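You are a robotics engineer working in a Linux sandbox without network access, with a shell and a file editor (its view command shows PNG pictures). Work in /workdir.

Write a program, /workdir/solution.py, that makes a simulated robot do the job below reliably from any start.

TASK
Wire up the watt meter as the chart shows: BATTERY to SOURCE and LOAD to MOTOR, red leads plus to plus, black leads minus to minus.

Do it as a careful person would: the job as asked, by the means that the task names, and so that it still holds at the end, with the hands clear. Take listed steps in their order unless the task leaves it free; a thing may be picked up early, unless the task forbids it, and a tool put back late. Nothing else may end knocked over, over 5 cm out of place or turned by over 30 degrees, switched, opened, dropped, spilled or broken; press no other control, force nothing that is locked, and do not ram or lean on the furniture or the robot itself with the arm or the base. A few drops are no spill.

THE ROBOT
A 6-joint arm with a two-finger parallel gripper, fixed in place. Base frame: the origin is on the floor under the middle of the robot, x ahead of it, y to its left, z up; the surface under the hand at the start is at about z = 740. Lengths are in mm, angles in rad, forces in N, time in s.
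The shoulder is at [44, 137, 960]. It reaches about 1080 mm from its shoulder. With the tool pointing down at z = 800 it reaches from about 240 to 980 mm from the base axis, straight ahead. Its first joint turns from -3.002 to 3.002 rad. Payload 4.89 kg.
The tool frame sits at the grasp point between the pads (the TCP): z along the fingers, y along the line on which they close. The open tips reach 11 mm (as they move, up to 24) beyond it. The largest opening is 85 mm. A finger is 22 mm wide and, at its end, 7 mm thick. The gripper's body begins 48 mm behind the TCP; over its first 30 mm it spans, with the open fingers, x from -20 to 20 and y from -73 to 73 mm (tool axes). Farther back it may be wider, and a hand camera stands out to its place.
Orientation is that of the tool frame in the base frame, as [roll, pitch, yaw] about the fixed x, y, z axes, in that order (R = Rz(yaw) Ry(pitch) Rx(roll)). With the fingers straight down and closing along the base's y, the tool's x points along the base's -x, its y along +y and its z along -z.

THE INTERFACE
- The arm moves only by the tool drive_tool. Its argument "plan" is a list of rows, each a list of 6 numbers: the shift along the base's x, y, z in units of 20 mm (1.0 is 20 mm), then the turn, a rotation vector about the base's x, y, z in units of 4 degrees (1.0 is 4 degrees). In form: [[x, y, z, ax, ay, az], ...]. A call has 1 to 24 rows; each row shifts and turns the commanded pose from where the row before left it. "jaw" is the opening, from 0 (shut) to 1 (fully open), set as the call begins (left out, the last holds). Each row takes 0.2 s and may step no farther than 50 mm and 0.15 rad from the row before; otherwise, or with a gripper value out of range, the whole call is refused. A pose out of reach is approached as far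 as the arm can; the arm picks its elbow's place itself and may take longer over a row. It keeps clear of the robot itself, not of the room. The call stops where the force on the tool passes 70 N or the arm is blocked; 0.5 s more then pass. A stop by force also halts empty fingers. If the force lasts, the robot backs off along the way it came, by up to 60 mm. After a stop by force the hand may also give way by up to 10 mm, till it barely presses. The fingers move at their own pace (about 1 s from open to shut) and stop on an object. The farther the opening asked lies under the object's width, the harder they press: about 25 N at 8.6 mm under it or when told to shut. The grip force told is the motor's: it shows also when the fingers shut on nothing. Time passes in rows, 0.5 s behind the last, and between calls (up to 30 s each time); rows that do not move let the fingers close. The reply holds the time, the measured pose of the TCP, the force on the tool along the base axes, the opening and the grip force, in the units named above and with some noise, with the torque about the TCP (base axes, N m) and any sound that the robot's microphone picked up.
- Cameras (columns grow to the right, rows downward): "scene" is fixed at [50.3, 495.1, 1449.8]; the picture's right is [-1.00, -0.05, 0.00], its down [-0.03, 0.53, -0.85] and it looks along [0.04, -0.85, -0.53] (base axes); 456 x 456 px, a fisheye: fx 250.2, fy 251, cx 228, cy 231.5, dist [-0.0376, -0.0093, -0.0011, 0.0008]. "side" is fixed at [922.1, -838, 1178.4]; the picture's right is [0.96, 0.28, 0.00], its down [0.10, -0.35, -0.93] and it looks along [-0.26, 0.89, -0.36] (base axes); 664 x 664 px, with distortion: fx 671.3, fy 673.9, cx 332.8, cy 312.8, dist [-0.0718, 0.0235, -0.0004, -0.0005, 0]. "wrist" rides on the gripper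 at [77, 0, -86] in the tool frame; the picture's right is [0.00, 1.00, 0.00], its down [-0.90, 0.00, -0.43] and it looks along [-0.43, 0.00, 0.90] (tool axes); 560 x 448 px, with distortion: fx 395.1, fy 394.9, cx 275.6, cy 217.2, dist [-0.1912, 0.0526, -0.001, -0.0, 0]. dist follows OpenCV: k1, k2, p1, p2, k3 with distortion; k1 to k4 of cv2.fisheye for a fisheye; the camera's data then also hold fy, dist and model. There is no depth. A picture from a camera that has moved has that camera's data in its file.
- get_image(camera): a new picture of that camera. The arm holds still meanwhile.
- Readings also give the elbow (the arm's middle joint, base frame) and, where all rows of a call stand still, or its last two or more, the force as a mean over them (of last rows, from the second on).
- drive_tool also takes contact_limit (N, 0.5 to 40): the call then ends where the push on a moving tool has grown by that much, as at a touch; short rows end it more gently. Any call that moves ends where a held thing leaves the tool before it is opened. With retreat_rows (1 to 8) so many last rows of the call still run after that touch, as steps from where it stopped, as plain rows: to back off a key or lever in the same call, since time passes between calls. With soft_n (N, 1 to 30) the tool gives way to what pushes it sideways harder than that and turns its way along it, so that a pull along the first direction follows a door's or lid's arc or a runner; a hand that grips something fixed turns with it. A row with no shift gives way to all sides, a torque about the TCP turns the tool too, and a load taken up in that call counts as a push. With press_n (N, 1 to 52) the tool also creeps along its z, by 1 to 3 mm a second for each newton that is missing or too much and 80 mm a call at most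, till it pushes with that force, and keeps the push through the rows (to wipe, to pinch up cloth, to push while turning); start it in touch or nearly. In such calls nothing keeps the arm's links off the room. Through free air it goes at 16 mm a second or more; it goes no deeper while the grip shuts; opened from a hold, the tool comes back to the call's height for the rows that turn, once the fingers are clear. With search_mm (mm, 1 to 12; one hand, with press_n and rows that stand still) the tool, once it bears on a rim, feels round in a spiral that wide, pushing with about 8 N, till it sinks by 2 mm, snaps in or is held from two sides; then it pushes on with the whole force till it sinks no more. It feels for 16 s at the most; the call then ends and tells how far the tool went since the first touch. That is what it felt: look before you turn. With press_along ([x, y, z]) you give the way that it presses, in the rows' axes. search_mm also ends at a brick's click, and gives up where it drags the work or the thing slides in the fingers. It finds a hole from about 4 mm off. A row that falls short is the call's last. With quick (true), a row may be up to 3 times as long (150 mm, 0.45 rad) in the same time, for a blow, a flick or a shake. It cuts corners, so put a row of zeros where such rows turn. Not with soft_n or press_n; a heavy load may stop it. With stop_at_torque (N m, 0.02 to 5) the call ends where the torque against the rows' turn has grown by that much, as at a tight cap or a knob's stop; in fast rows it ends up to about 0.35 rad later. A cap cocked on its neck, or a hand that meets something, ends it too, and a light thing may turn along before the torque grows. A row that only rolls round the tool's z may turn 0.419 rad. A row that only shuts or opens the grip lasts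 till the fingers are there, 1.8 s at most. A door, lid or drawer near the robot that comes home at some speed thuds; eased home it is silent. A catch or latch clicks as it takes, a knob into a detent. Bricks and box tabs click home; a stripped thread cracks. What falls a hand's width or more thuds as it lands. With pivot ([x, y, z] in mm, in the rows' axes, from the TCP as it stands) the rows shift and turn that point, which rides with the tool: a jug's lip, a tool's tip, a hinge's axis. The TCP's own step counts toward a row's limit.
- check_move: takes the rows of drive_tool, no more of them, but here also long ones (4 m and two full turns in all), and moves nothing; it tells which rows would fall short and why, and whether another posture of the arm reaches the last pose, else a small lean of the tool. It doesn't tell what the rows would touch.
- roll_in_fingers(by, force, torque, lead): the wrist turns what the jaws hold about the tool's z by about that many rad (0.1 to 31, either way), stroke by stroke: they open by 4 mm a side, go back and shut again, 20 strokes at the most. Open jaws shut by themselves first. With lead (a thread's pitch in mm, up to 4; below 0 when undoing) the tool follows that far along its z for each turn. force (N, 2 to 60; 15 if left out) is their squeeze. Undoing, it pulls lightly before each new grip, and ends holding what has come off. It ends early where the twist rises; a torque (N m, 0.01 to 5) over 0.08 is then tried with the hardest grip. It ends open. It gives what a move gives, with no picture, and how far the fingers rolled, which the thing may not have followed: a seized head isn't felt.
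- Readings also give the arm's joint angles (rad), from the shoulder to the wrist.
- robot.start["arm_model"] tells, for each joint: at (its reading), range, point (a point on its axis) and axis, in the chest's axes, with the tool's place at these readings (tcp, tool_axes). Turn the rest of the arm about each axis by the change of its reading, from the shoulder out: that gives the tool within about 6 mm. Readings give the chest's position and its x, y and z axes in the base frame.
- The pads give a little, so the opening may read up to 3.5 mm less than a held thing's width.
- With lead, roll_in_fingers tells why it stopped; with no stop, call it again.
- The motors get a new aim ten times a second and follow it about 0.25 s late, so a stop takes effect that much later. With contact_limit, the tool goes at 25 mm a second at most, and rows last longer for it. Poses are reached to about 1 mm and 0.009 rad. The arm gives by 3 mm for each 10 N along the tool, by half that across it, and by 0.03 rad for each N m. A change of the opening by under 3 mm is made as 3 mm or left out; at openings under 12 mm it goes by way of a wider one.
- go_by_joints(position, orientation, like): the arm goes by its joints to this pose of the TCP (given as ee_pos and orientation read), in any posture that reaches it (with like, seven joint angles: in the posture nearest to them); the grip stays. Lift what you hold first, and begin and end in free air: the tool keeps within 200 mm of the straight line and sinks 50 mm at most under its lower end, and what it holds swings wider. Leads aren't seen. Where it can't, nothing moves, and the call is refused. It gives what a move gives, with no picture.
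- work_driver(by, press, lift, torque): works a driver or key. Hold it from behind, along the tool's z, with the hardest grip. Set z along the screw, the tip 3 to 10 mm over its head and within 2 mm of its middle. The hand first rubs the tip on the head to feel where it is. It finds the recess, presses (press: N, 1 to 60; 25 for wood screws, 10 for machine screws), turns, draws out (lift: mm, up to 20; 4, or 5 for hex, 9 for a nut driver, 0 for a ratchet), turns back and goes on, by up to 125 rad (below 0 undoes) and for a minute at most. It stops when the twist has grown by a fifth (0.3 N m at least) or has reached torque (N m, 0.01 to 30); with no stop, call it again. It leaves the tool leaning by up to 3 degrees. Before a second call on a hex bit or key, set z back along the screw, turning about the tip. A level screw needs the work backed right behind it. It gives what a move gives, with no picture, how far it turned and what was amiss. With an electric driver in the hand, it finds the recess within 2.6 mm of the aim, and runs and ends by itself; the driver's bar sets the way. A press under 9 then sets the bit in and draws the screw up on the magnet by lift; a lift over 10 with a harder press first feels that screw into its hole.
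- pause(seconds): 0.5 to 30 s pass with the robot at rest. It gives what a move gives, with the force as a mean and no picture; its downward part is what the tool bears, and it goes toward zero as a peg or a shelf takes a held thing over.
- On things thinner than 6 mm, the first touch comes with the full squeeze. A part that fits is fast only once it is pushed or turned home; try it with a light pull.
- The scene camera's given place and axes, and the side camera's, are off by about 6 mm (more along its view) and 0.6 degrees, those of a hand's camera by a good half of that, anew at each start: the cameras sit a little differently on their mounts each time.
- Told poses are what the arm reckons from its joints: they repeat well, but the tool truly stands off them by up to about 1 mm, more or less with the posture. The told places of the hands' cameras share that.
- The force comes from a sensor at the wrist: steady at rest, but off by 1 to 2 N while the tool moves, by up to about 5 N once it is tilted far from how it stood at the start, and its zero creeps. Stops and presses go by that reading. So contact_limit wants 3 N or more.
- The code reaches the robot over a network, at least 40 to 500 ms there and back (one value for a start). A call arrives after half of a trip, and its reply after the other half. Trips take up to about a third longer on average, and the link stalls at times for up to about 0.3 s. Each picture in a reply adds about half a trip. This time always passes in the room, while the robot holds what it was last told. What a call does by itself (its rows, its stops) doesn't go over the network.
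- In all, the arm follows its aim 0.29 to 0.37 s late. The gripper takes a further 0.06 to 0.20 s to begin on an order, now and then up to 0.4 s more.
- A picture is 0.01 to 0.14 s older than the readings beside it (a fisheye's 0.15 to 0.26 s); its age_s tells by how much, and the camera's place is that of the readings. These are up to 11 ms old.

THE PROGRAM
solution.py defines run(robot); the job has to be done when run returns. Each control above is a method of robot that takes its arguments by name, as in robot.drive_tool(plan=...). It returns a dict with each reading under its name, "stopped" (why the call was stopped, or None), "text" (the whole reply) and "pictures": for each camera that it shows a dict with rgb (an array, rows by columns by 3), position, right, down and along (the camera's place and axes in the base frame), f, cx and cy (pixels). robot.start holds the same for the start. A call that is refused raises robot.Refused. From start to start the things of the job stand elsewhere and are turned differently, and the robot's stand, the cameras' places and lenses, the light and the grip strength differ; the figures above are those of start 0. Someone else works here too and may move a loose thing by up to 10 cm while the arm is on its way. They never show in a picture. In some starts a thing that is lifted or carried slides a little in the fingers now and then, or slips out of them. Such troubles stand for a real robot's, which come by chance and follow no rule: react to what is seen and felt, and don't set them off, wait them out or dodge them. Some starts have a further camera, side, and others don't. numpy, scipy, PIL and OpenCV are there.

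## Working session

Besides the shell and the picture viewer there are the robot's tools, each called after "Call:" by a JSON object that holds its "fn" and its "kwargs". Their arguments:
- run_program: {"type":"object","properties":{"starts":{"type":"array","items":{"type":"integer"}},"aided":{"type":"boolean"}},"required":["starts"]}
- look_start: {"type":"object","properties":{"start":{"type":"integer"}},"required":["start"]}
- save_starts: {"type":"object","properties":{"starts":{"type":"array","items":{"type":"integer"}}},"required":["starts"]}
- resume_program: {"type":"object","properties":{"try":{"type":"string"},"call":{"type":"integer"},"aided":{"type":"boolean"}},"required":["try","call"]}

Start 0 reads:
t: 0.0
ee_pos: [526.8, 190.7, 1086.5]
orientation: [3.141, 0.0, -3.14]
force: [0.0, 0.0, 0.0]
wrist_torque: [0.0, 0.0, 0.0]
grip_width: 85.3
grasp_force: 0.1
joint angles: [0.119, -0.003, 0.0, 1.719, 1.714, 1.571, 0.117]
elbow: [57.1, 7.1, 1385.0]
chest position: [0.0, 0.0, 959.9]
chest axes: [[1.0, 0.0, 0.0], [0.0, 1.0, 0.0], [0.0, 0.0, 1.0]]
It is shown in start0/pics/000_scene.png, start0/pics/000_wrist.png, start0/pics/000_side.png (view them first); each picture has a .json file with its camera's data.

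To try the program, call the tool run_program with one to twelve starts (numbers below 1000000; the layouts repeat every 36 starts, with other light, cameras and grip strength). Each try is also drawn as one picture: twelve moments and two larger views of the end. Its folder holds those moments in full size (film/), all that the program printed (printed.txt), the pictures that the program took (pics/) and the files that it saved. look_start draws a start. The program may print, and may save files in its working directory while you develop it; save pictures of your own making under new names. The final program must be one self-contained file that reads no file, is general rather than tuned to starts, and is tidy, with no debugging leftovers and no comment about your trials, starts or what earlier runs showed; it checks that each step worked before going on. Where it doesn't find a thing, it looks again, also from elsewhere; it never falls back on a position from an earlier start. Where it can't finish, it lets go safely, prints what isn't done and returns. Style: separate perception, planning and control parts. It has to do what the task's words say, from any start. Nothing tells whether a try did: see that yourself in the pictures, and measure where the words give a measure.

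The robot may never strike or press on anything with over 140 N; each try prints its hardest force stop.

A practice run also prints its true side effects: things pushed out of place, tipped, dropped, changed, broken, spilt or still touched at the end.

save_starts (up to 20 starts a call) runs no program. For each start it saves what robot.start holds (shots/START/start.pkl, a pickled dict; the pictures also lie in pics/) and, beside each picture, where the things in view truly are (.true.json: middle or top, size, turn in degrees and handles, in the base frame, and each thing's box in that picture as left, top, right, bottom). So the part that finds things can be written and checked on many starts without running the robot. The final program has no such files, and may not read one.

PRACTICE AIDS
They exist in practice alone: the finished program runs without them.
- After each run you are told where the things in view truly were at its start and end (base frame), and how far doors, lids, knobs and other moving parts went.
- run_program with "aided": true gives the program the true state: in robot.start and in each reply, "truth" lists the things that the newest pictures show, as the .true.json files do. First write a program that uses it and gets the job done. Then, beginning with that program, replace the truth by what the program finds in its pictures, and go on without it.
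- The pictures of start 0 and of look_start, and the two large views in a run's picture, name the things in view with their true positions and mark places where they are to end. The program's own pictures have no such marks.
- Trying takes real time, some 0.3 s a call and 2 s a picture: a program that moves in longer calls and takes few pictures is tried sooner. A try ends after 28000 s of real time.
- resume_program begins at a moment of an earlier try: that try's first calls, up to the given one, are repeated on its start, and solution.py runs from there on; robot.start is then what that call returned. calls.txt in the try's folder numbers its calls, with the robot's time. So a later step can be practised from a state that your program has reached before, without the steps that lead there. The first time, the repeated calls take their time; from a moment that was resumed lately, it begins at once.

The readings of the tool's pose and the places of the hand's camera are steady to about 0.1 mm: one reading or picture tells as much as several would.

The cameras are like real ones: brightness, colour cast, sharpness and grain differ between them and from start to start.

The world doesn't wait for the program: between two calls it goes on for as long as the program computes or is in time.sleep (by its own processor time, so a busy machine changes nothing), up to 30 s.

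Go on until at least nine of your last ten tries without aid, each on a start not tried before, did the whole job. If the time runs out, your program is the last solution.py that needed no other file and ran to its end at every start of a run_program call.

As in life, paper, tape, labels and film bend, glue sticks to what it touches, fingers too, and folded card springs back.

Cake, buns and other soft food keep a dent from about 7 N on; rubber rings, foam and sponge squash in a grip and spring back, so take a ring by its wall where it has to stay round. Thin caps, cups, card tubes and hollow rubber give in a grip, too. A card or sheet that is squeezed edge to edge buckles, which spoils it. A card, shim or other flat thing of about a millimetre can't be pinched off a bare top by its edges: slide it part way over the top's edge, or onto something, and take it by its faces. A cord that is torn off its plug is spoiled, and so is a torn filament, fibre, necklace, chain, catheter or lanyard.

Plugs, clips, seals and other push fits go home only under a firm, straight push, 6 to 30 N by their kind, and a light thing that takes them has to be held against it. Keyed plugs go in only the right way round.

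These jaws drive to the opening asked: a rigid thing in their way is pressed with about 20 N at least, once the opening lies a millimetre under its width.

```bash
cd /workdir; ls -laR . | head -50; cat start0/pics/*.json; nproc; free -g; python3 -c "import cv2, scipy, numpy; print(cv2.__version__, scipy.__version__, numpy.__version__)"; python3 --version; pip list 2>/dev/null
```

```text
.:
total 16
drwxr-xr-x  4 agent agent 4096 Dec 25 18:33 .
drwxr-xr-x 22 root  root  4096 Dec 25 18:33 ..
drwxr-xr-x  2 agent agent 4096 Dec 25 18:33 pics
drwxr-xr-x  3 agent agent 4096 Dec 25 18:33 start0

./pics:
total 8
drwxr-xr-x 2 agent agent 4096 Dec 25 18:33 .
drwxr-xr-x 4 agent agent 4096 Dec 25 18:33 ..

./start0:
total 12
drwxr-xr-x 3 agent agent 4096 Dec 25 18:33 .
drwxr-xr-x 4 agent agent 4096 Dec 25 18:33 ..
drwxr-xr-x 2 agent agent 4096 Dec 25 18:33 pics

./start0/pics:
total 1268
drwxr-xr-x 2 agent agent   4096 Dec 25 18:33 .
drwxr-xr-x 3 agent agent   4096 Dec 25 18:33 ..
-rw-r--r-- 1 agent agent    274 Jan  1  1970 000_scene.json
-rw-r--r-- 1 agent agent 273362 Jan  1  1970 000_scene.png
-rw-r--r-- 1 agent agent    276 Jan  1  1970 000_side.json
-rw-r--r-- 1 agent agent 630222 Jan  1  1970 000_side.png
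-rw-r--r-- 1 agent agent    268 Jan  1  1970 000_wrist.json
-rw-r--r-- 1 agent agent 371659 Jan  1  1970 000_wrist.png
{"position": [50.3, 495.1, 1449.8], "right": [-0.9987, -0.0514, 0.0], "down": [-0.0272, 0.5294, -0.8479], "along": [0.0436, -0.8468, -0.5301], "f": 250.2, "cx": 228.0, "cy": 231.5, "fy": 251.0, "dist": [-0.0376, -0.0093, -0.0011, 0.0008], "model": "fisheye", "age_s": 0.224}{"position": [922.1, -838.0, 1178.4], "right": [0.9593, 0.2824, 0.0], "down": [0.1018, -0.3459, -0.9327], "along": [-0.2634, 0.8948, -0.3606], "f": 671.3, "cx": 332.8, "cy": 312.8, "fy": 673.9, "dist": [-0.0718, 0.0235, -0.0004, -0.0005, 0], "model": "radial", "age_s": 0.102}{"position": [448.7, 191.4, 1173.2], "right": [-0.0004, 1.0, 0.0005], "down": [0.9028, 0.0001, 0.4301], "along": [0.4301, 0.0006, -0.9028], "f": 395.1, "cx": 275.6, "cy": 217.2, "fy": 394.9, "dist": [-0.1912, 0.0526, -0.001, -0.0, 0], "model": "radial", "age_s": 0.11}2
               total        used        free      shared  buff/cache   available
Mem:               3           0           3           0           0           3
Swap:              0           0           0
4.12.0 1.16.1 2.3.5
Python 3.13.15
```

View /workdir/start0/pics/000_scene.png

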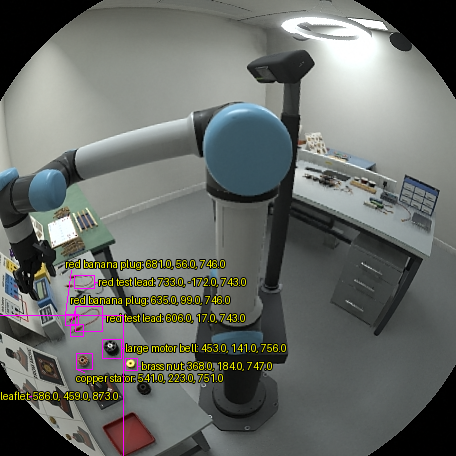

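View /workdir/start0/pics/000_wrist.png

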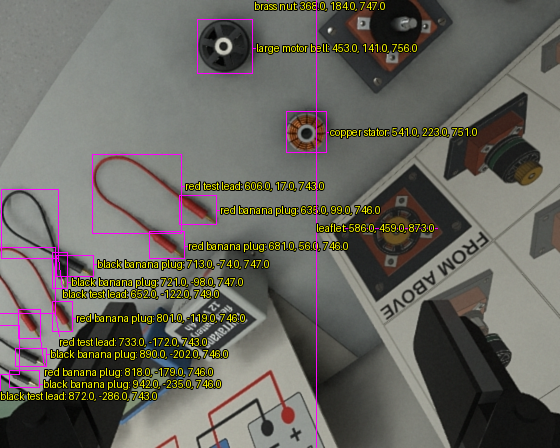

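View /workdir/start0/pics/000_side.png

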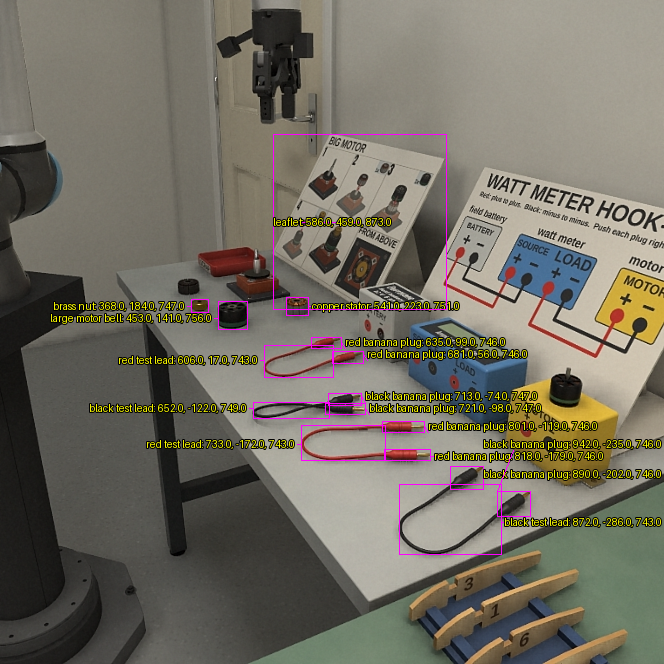

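Call:
{"fn": "save_starts", "kwargs": {"starts": [0,1,2,3,4,5,6,7,8,9,10,11,12,13,14,15,16,17,18,19]}}

```text
shots/0: start.pkl, pics/000_scene.true.json, pics/000_wrist.true.json, pics/000_side.true.json
shots/1: start.pkl, pics/000_scene.true.json, pics/000_wrist.true.json, pics/000_side.true.json
shots/2: start.pkl, pics/000_scene.true.json, pics/000_wrist.true.json, pics/000_side.true.json
shots/3: start.pkl, pics/000_scene.true.json, pics/000_wrist.true.json, pics/000_side.true.json
shots/4: start.pkl, pics/000_scene.true.json, pics/000_wrist.true.json, pics/000_side.true.json
shots/5: start.pkl, pics/000_scene.true.json, pics/000_wrist.true.json, pics/000_side.true.json
shots/6: start.pkl, pics/000_scene.true.json, pics/000_wrist.true.json, pics/000_side.true.json
shots/7: start.pkl, pics/000_scene.true.json, pics/000_wrist.true.json, pics/000_side.true.json
shots/8: start.pkl, pics/000_scene.true.json, pics/000_wrist.true.json, pics/000_side.true.json
shots/9: start.pkl, pics/000_scene.true.json, pics/000_wrist.true.json, pics/000_side.true.json
shots/10: start.pkl, pics/000_scene.true.json, pics/000_wrist.true.json, pics/000_side.true.json
shots/11: start.pkl, pics/000_scene.true.json, pics/000_wrist.true.json, pics/000_side.true.json
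shots/12: start.pkl, pics/000_scene.true.json, pics/000_wrist.true.json, pics/000_side.true.json
shots/13: start.pkl, pics/000_scene.true.json, pics/000_wrist.true.json, pics/000_side.true.json
shots/14: start.pkl, pics/000_scene.true.json, pics/000_wrist.true.json, pics/000_side.true.json
shots/15: start.pkl, pics/000_scene.true.json, pics/000_wrist.true.json, pics/000_side.true.json
shots/16: start.pkl, pics/000_scene.true.json, pics/000_wrist.true.json, pics/000_side.true.json
shots/17: start.pkl, pics/000_scene.true.json, pics/000_wrist.true.json, pics/000_side.true.json
shots/18: start.pkl, pics/000_scene.true.json, pics/000_wrist.true.json, pics/000_side.true.json
shots/19: start.pkl, pics/000_scene.true.json, pics/000_wrist.true.json, pics/000_side.true.json
```

```bash
cd /workdir; ls shots/0 shots/0/pics; for c in scene wrist side; do echo $c; cat shots/0/pics/000_$c.true.json; echo; done; python3 -c "
import pickle
s=pickle.load(open('shots/0/start.pkl','rb'))
for k,v in s.items():
    if k!='pictures': print(k, v)
for k,v in s['pictures'].items():
    print(k, {a:(b if a!='rgb' else b.shape) for a,b in v.items()})
"
```

```text
shots/0:
pics
start.pkl

shots/0/pics:
000_scene.json
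000_scene.png
000_scene.true.json
000_side.json
000_side.png
000_side.true.json
000_wrist.json
000_wrist.png
000_wrist.true.json
scene
{"time_s": 0.0, "things": [{"name": "red test lead", "centre": [606.0, 17.0, 743.0], "corners": [[569.0, 3.0, 742.0], [601.0, -25.0, 742.0], [664.0, 38.0, 746.0], [619.0, 80.0, 746.0]], "top_z": 746.0, "box": [75, 306, 102, 331]}, {"name": "red banana plug", "centre": [635.0, 99.0, 746.0], "size": [12.0, 12.0, 52.0], "yaw": -40.0, "tilt": 90, "foot_top_z": [740.0, 752.0], "box": [70, 324, 83, 336]}, {"name": "red banana plug", "centre": [681.0, 56.0, 746.0], "size": [12.0, 12.0, 52.0], "yaw": -43.0, "tilt": 90, "foot_top_z": [740.0, 752.0], "box": [65, 314, 78, 325]}, {"name": "black test lead", "centre": [652.0, -122.0, 749.0], "corners": [[619.0, -152.0, 749.0], [696.0, -100.0, 745.0], [698.0, -94.0, 749.0], [611.0, -121.0, 742.0]], "top_z": 756.0}, {"name": "black banana plug", "centre": [713.0, -74.0, 747.0], "size": [12.0, 12.0, 52.0], "yaw": 144.0, "tilt": 84, "foot_top_z": [737.0, 757.0]}, {"name": "black banana plug", "centre": [721.0, -98.0, 747.0], "size": [12.0, 12.0, 52.0], "yaw": 92.0, "tilt": 94, "foot_top_z": [738.0, 756.0]}, {"name": "red test lead", "centre": [733.0, -172.0, 743.0], "corners": [[707.0, -203.0, 742.0], [794.0, -186.0, 746.0], [777.0, -126.0, 746.0], [694.0, -163.0, 742.0]], "top_z": 746.0, "box": [74, 275, 94, 288]}, {"name": "red banana plug", "centre": [801.0, -119.0, 746.0], "size": [12.0, 12.0, 52.0], "yaw": -74.0, "tilt": 90, "foot_top_z": [740.0, 752.0]}, {"name": "red banana plug", "centre": [818.0, -179.0, 746.0], "size": [12.0, 12.0, 52.0], "yaw": -74.0, "tilt": 90, "foot_top_z": [740.0, 752.0]}, {"name": "black test lead", "centre": [872.0, -286.0, 743.0], "corners": [[834.0, -302.0, 742.0], [870.0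, -329.0, 742.0], [929.0, -256.0, 746.0], [876.0, -223.0, 746.0]], "top_z": 746.0}, {"name": "black banana plug", "centre": [890.0, -202.0, 746.0], "size": [12.0, 12.0, 52.0], "yaw": -33.0, "tilt": 90, "foot_top_z": [740.0, 752.0]}, {"name": "black banana plug", "centre": [942.0, -235.0, 746.0], "size": [12.0, 12.0, 52.0], "yaw": -33.0, "tilt": 90, "foot_top_z": [740.0, 752.0]}, {"name": "copper stator", "centre": [541.0, 223.0, 751.0], "size": [41.0, 41.0, 22.0], "yaw": -45.0, "tilt": 0, "foot_top_z": [740.0, 762.0], "box": [76, 353, 92, 369]}, {"name": "large motor bell", "centre": [453.0, 141.0, 756.0], "size": [50.0, 50.0, 31.0], "yaw": -45.0, "tilt": 0, "foot_top_z": [740.0, 771.0], "box": [102, 339, 121, 358]}, {"name": "brass nut", "centre": [368.0, 184.0, 747.0], "size": [30.0, 30.0, 15.0], "yaw": -45.0, "tilt": 0, "foot_top_z": [740.0, 755.0], "box": [125, 358, 137, 370]}, {"name": "leaflet", "centre": [586.0, 459.0, 873.0], "size": [420.0, 193.0, 265.0], "yaw": -45.0, "tilt": 0, "foot_top_z": [740.0, 1005.0], "box": [-28, 315, 123, 483]}]}
wrist
{"time_s": 0.0, "things": [{"name": "red test lead", "centre": [606.0, 17.0, 743.0], "corners": [[569.0, 3.0, 742.0], [601.0, -25.0, 742.0], [664.0, 38.0, 746.0], [619.0, 80.0, 746.0]], "top_z": 746.0, "box": [92, 154, 181, 233]}, {"name": "red banana plug", "centre": [635.0, 99.0, 746.0], "size": [12.0, 12.0, 52.0], "yaw": -40.0, "tilt": 90, "foot_top_z": [740.0, 752.0], "box": [179, 195, 216, 224]}, {"name": "red banana plug", "centre": [681.0, 56.0, 746.0], "size": [12.0, 12.0, 52.0], "yaw": -43.0, "tilt": 90, "foot_top_z": [740.0, 752.0], "box": [149, 231, 184, 258]}, {"name": "black test lead", "centre": [652.0, -122.0, 749.0], "corners": [[619.0, -152.0, 749.0], [696.0, -100.0, 745.0], [698.0, -94.0, 749.0], [611.0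, -121.0, 742.0]], "top_z": 756.0, "box": [1, 189, 58, 258]}, {"name": "black banana plug", "centre": [713.0, -74.0, 747.0], "size": [12.0, 12.0, 52.0], "yaw": 144.0, "tilt": 84, "foot_top_z": [737.0, 757.0], "box": [56, 255, 93, 276]}, {"name": "black banana plug", "centre": [721.0, -98.0, 747.0], "size": [12.0, 12.0, 52.0], "yaw": 92.0, "tilt": 94, "foot_top_z": [738.0, 756.0], "box": [52, 252, 67, 288]}, {"name": "red test lead", "centre": [733.0, -172.0, 743.0], "corners": [[707.0, -203.0, 742.0], [794.0, -186.0, 746.0], [777.0, -126.0, 746.0], [694.0, -163.0, 742.0]], "top_z": 746.0, "box": [-8, 247, 55, 313]}, {"name": "red banana plug", "centre": [801.0, -119.0, 746.0], "size": [12.0, 12.0, 52.0], "yaw": -74.0, "tilt": 90, "foot_top_z": [740.0, 752.0], "box": [52, 301, 72, 331]}, {"name": "red banana plug", "centre": [818.0, -179.0, 746.0], "size": [12.0, 12.0, 52.0], "yaw": -74.0, "tilt": 90, "foot_top_z": [740.0, 752.0], "box": [18, 309, 40, 338]}, {"name": "black test lead", "centre": [872.0, -286.0, 743.0], "corners": [[834.0, -302.0, 742.0], [870.0, -329.0, 742.0], [929.0, -256.0, 746.0], [876.0, -223.0, 746.0]], "top_z": 746.0, "box": [-26, 325, 19, 374]}, {"name": "black banana plug", "centre": [890.0, -202.0, 746.0], "size": [12.0, 12.0, 52.0], "yaw": -33.0, "tilt": 90, "foot_top_z": [740.0, 752.0], "box": [15, 348, 46, 366]}, {"name": "black banana plug", "centre": [942.0, -235.0, 746.0], "size": [12.0, 12.0, 52.0], "yaw": -33.0, "tilt": 90, "foot_top_z": [740.0, 752.0], "box": [9, 370, 39, 387]}, {"name": "copper stator", "centre": [541.0, 223.0, 751.0], "size": [41.0, 41.0, 22.0], "yaw": -45.0, "tilt": 0, "foot_top_z": [740.0, 762.0], "box": [286, 111, 326, 152]}, {"name": "large motor bell", "centre": [453.0, 141.0, 756.0], "size": [50.0, 50.0, 31.0],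 "yaw": -45.0, "tilt": 0, "foot_top_z": [740.0, 771.0], "box": [197, 19, 252, 73]}, {"name": "brass nut", "centre": [368.0, 184.0, 747.0], "size": [30.0, 30.0, 15.0], "yaw": -45.0, "tilt": 0, "foot_top_z": [740.0, 755.0], "box": [254, -36, 281, -27]}, {"name": "leaflet", "centre": [586.0, 459.0, 873.0], "size": [420.0, 193.0, 265.0], "yaw": -45.0, "tilt": 0, "foot_top_z": [740.0, 1005.0], "box": [316, -10, 570, 469]}]}
side
{"time_s": 0.0, "things": [{"name": "red test lead", "centre": [606.0, 17.0, 743.0], "corners": [[569.0, 3.0, 742.0], [601.0, -25.0, 742.0], [664.0, 38.0, 746.0], [619.0, 80.0, 746.0]], "top_z": 746.0, "box": [264, 345, 333, 377]}, {"name": "red banana plug", "centre": [635.0, 99.0, 746.0], "size": [12.0, 12.0, 52.0], "yaw": -40.0, "tilt": 90, "foot_top_z": [740.0, 752.0], "box": [311, 337, 341, 348]}, {"name": "red banana plug", "centre": [681.0, 56.0, 746.0], "size": [12.0, 12.0, 52.0], "yaw": -43.0, "tilt": 90, "foot_top_z": [740.0, 752.0], "box": [332, 351, 363, 363]}, {"name": "black test lead", "centre": [652.0, -122.0, 749.0], "corners": [[619.0, -152.0, 749.0], [696.0, -100.0, 745.0], [698.0, -94.0, 749.0], [611.0, -121.0, 742.0]], "top_z": 756.0, "box": [253, 402, 329, 418]}, {"name": "black banana plug", "centre": [713.0, -74.0, 747.0], "size": [12.0, 12.0, 52.0], "yaw": 144.0, "tilt": 84, "foot_top_z": [737.0, 757.0], "box": [328, 393, 361, 405]}, {"name": "black banana plug", "centre": [721.0, -98.0, 747.0], "size": [12.0, 12.0, 52.0], "yaw": 92.0, "tilt": 94, "foot_top_z": [738.0, 756.0], "box": [325, 403, 365, 414]}, {"name": "red test lead", "centre": [733.0, -172.0, 743.0], "corners": [[707.0, -203.0, 742.0], [794.0, -186.0, 746.0], [777.0, -126.0, 746.0], [694.0, -163.0, 742.0]], "top_z": 746.0, "box": [301, 425, 385, 460]}, {"name":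 "red banana plug", "centre": [801.0, -119.0, 746.0], "size": [12.0, 12.0, 52.0], "yaw": -74.0, "tilt": 90, "foot_top_z": [740.0, 752.0], "box": [382, 421, 424, 432]}, {"name": "red banana plug", "centre": [818.0, -179.0, 746.0], "size": [12.0, 12.0, 52.0], "yaw": -74.0, "tilt": 90, "foot_top_z": [740.0, 752.0], "box": [384, 449, 430, 460]}, {"name": "black test lead", "centre": [872.0, -286.0, 743.0], "corners": [[834.0, -302.0, 742.0], [870.0, -329.0, 742.0], [929.0, -256.0, 746.0], [876.0, -223.0, 746.0]], "top_z": 746.0, "box": [399, 484, 501, 554]}, {"name": "black banana plug", "centre": [890.0, -202.0, 746.0], "size": [12.0, 12.0, 52.0], "yaw": -33.0, "tilt": 90, "foot_top_z": [740.0, 752.0], "box": [450, 466, 483, 489]}, {"name": "black banana plug", "centre": [942.0, -235.0, 746.0], "size": [12.0, 12.0, 52.0], "yaw": -33.0, "tilt": 90, "foot_top_z": [740.0, 752.0], "box": [497, 491, 530, 516]}, {"name": "copper stator", "centre": [541.0, 223.0, 751.0], "size": [41.0, 41.0, 22.0], "yaw": -45.0, "tilt": 0, "foot_top_z": [740.0, 762.0], "box": [286, 297, 308, 315]}, {"name": "large motor bell", "centre": [453.0, 141.0, 756.0], "size": [50.0, 50.0, 31.0], "yaw": -45.0, "tilt": 0, "foot_top_z": [740.0, 771.0], "box": [218, 301, 247, 329]}, {"name": "brass nut", "centre": [368.0, 184.0, 747.0], "size": [30.0, 30.0, 15.0], "yaw": -45.0, "tilt": 0, "foot_top_z": [740.0, 755.0], "box": [191, 299, 208, 312]}, {"name": "leaflet", "centre": [586.0, 459.0, 873.0], "size": [420.0, 193.0, 265.0], "yaw": -45.0, "tilt": 0, "foot_top_z": [740.0, 1005.0], "box": [273, 134, 446, 309]}]}
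stopped None
text t: 0.0
ee_pos: [526.8, 190.7, 1086.5]
orientation: [3.141, 0.0, -3.14]
force: [0.0, 0.0, 0.0]
wrist_torque: [0.0, 0.0, 0.0]
grip_width: 85.3
grasp_force: 0.1
joint angles: [0.119, -0.003, 0.0, 1.719, 1.714, 1.571, 0.117]
elbow: [57.1, 7.1, 1385.0]
chest position: [0.0, 0.0, 959.9]
chest axes: [[1.0, 0.0, 0.0], [0.0, 1.0, 0.0], [0.0, 0.0, 1.0]]
t 0.0
ee_pos [526.8, 190.7, 1086.5]
orientation [3.141, 0.0, -3.14]
force [0.0, 0.0, 0.0]
wrist_torque [0.0, 0.0, 0.0]
grip_width 85.3
grasp_force 0.1
joint angles [0.119, -0.003, 0.0, 1.719, 1.714, 1.571, 0.117]
elbow [57.1, 7.1, 1385.0]
chest position [0.0, 0.0, 959.9]
chest axes [[1.0, 0.0, 0.0], [0.0, 1.0, 0.0], [0.0, 0.0, 1.0]]
arm_model {'at': [0.11921, -0.00401, 0.0, 1.71915, 1.71461, 1.57097, 0.11781], 'range': [[-2.96706, 2.96706], [-1.65806, 1.95477], [0.0, 0.0], [0.03491, 2.86234], [-1.15192, 4.76475], [-2.96706, 2.96706], [-3.05433, 3.05433]], 'point': [[60.0, 0.0, 0.0], [43.6, 137.0, 0.0], [43.6, 137.0, 0.0], [57.5, 6.7, 425.0], [442.6, 52.9, 368.6], [427.5, 179.0, 368.6], [526.8, 190.8, 268.5]], 'axis': [[0.0, 0.0, 1.0], [-0.1189, 0.9929, 0.0], [0.0, 0.0, 0.0], [-0.1189, 0.9929, 0.0], [0.1189, -0.9929, 0.0], [-0.9929, -0.1189, 0.0006], [-0.0006, -0.0003, -1.0]], 'slides': [False, False, False, False, False, False, False], 'tcp': [526.7, 190.8, 126.5], 'tool_axes': [[-1.0, -0.0014, 0.0006], [-0.0014, 1.0, -0.0003], [-0.0006, -0.0003, -1.0]]}
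scene {'position': array([  50.3,  495.1, 1449.8]), 'right': array([-0.9987, -0.0514,  0.    ]), 'down': array([-0.0272,  0.5294, -0.8479]), 'along': array([ 0.0436, -0.8468, -0.5301]), 'f': 250.2, 'cx': 228.0, 'cy': 231.5, 'fy': 251.0, 'dist': array([-0.0376, -0.0093, -0.0011,  0.0008]), 'model': 'fisheye', 'age_s': 0.224, 'rgb': (456, 456, 3)}
wrist {'position': array([ 448.7,  191.4, 1173.2]), 'right': array([-4.e-04,  1.e+00,  5.e-04]), 'down': array([9.028e-01, 1.000e-04, 4.301e-01]), 'along': array([ 4.301e-01,  6.000e-04, -9.028e-01]), 'f': 395.1, 'cx': 275.6, 'cy': 217.2, 'fy': 394.9, 'dist': array([-0.1912,  0.0526, -0.001 , -0.    ,  0.    ]), 'model': 'radial', 'age_s': 0.11, 'rgb': (448, 560, 3)}
side {'position': array([ 922.1, -838. , 1178.4]), 'right': array([0.9593, 0.2824, 0.    ]), 'down': array([ 0.1018, -0.3459, -0.9327]), 'along': array([-0.2634,  0.8948, -0.3606]), 'f': 671.3, 'cx': 332.8, 'cy': 312.8, 'fy': 673.9, 'dist': array([-0.0718,  0.0235, -0.0004, -0.0005,  0.    ]), 'model': 'radial', 'age_s': 0.102, 'rgb': (664, 664, 3)}
```

View /workdir/shots/0/pics/000_side.png

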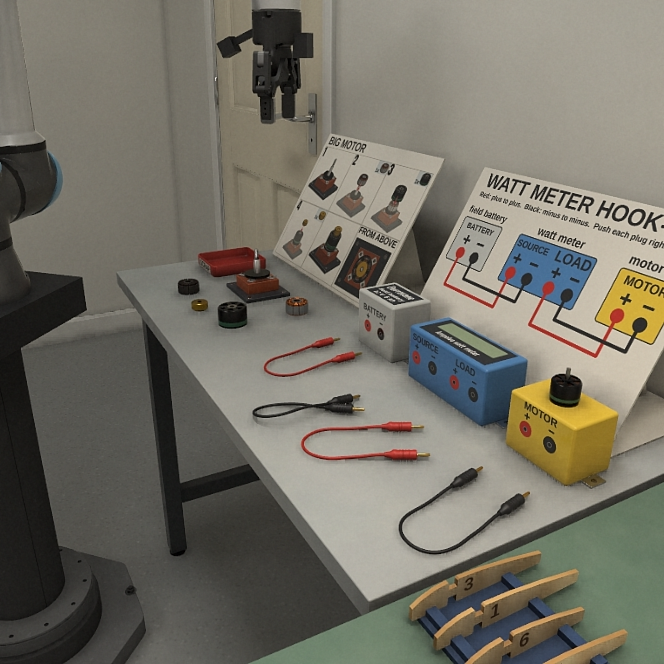

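Call:
{"fn": "save_starts", "kwargs": {"starts": [20,21,22,23,24,25,26,27,28,29,30,31,32,33,34,35]}}

```text
shots/20: start.pkl, pics/000_scene.true.json, pics/000_wrist.true.json, pics/000_side.true.json
shots/21: start.pkl, pics/000_scene.true.json, pics/000_wrist.true.json, pics/000_side.true.json
shots/22: start.pkl, pics/000_scene.true.json, pics/000_wrist.true.json, pics/000_side.true.json
shots/23: start.pkl, pics/000_scene.true.json, pics/000_wrist.true.json, pics/000_side.true.json
shots/24: start.pkl, pics/000_scene.true.json, pics/000_wrist.true.json, pics/000_side.true.json
shots/25: start.pkl, pics/000_scene.true.json, pics/000_wrist.true.json, pics/000_side.true.json
shots/26: start.pkl, pics/000_scene.true.json, pics/000_wrist.true.json, pics/000_side.true.json
shots/27: start.pkl, pics/000_scene.true.json, pics/000_wrist.true.json, pics/000_side.true.json
shots/28: start.pkl, pics/000_scene.true.json, pics/000_wrist.true.json, pics/000_side.true.json
shots/29: start.pkl, pics/000_scene.true.json, pics/000_wrist.true.json, pics/000_side.true.json
shots/30: start.pkl, pics/000_scene.true.json, pics/000_wrist.true.json, pics/000_side.true.json
shots/31: start.pkl, pics/000_scene.true.json, pics/000_wrist.true.json, pics/000_side.true.json
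shots/32: start.pkl, pics/000_scene.true.json, pics/000_wrist.true.json, pics/000_side.true.json
shots/33: start.pkl, pics/000_scene.true.json, pics/000_wrist.true.json, pics/000_side.true.json
shots/34: start.pkl, pics/000_scene.true.json, pics/000_wrist.true.json, pics/000_side.true.json
shots/35: start.pkl, pics/000_scene.true.json, pics/000_wrist.true.json, pics/000_side.true.json
```

```bash
cd /workdir; mkdir -p dev view; cat > dev/mont.py <<'E'
import cv2, numpy as np, sys, os
def mont(files, cols, out, labels=None, scale=1.0):
    ims=[cv2.imread(f) if isinstance(f,str) else f for f in files]
    ims=[i for i in ims if i is not None]
    h=int(max(i.shape[0] for i in ims)*scale); w=int(max(i.shape[1] for i in ims)*scale)
    rows=(len(ims)+cols-1)//cols
    M=np.zeros((rows*h,cols*w,3),np.uint8)
    for k,i in enumerate(ims):
        if scale!=1: i=cv2.resize(i,None,fx=scale,fy=scale,interpolation=cv2.INTER_AREA if scale<1 else cv2.INTER_CUBIC)[:h,:w]
        i=i.copy()
        if labels: cv2.putText(i,str(labels[k]),(5,20),0,0.7,(0,255,255),2)
        M[(k//cols)*h:(k//cols)*h+i.shape[0],(k%cols)*w:(k%cols)*w+i.shape[1]]=i
    cv2.imwrite(out,M)
E
python3 -c "
import sys; sys.path.insert(0,'dev')
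from mont import *
for b in range(3):
    r=range(b*6,b*6+6)
    mont([f'shots/{i}/pics/000_side.png' for i in r],3,f'view/side{b}.png',list(r))
r=range(0,12)
mont([f'shots/{i}/pics/000_wrist.png' for i in r],4,f'view/wrist0.png',list(r),0.9)
mont([f'shots/{i}/pics/000_scene.png' for i in r],4,f'view/scene0.png',list(r))
"
```

```text
(no output)
```

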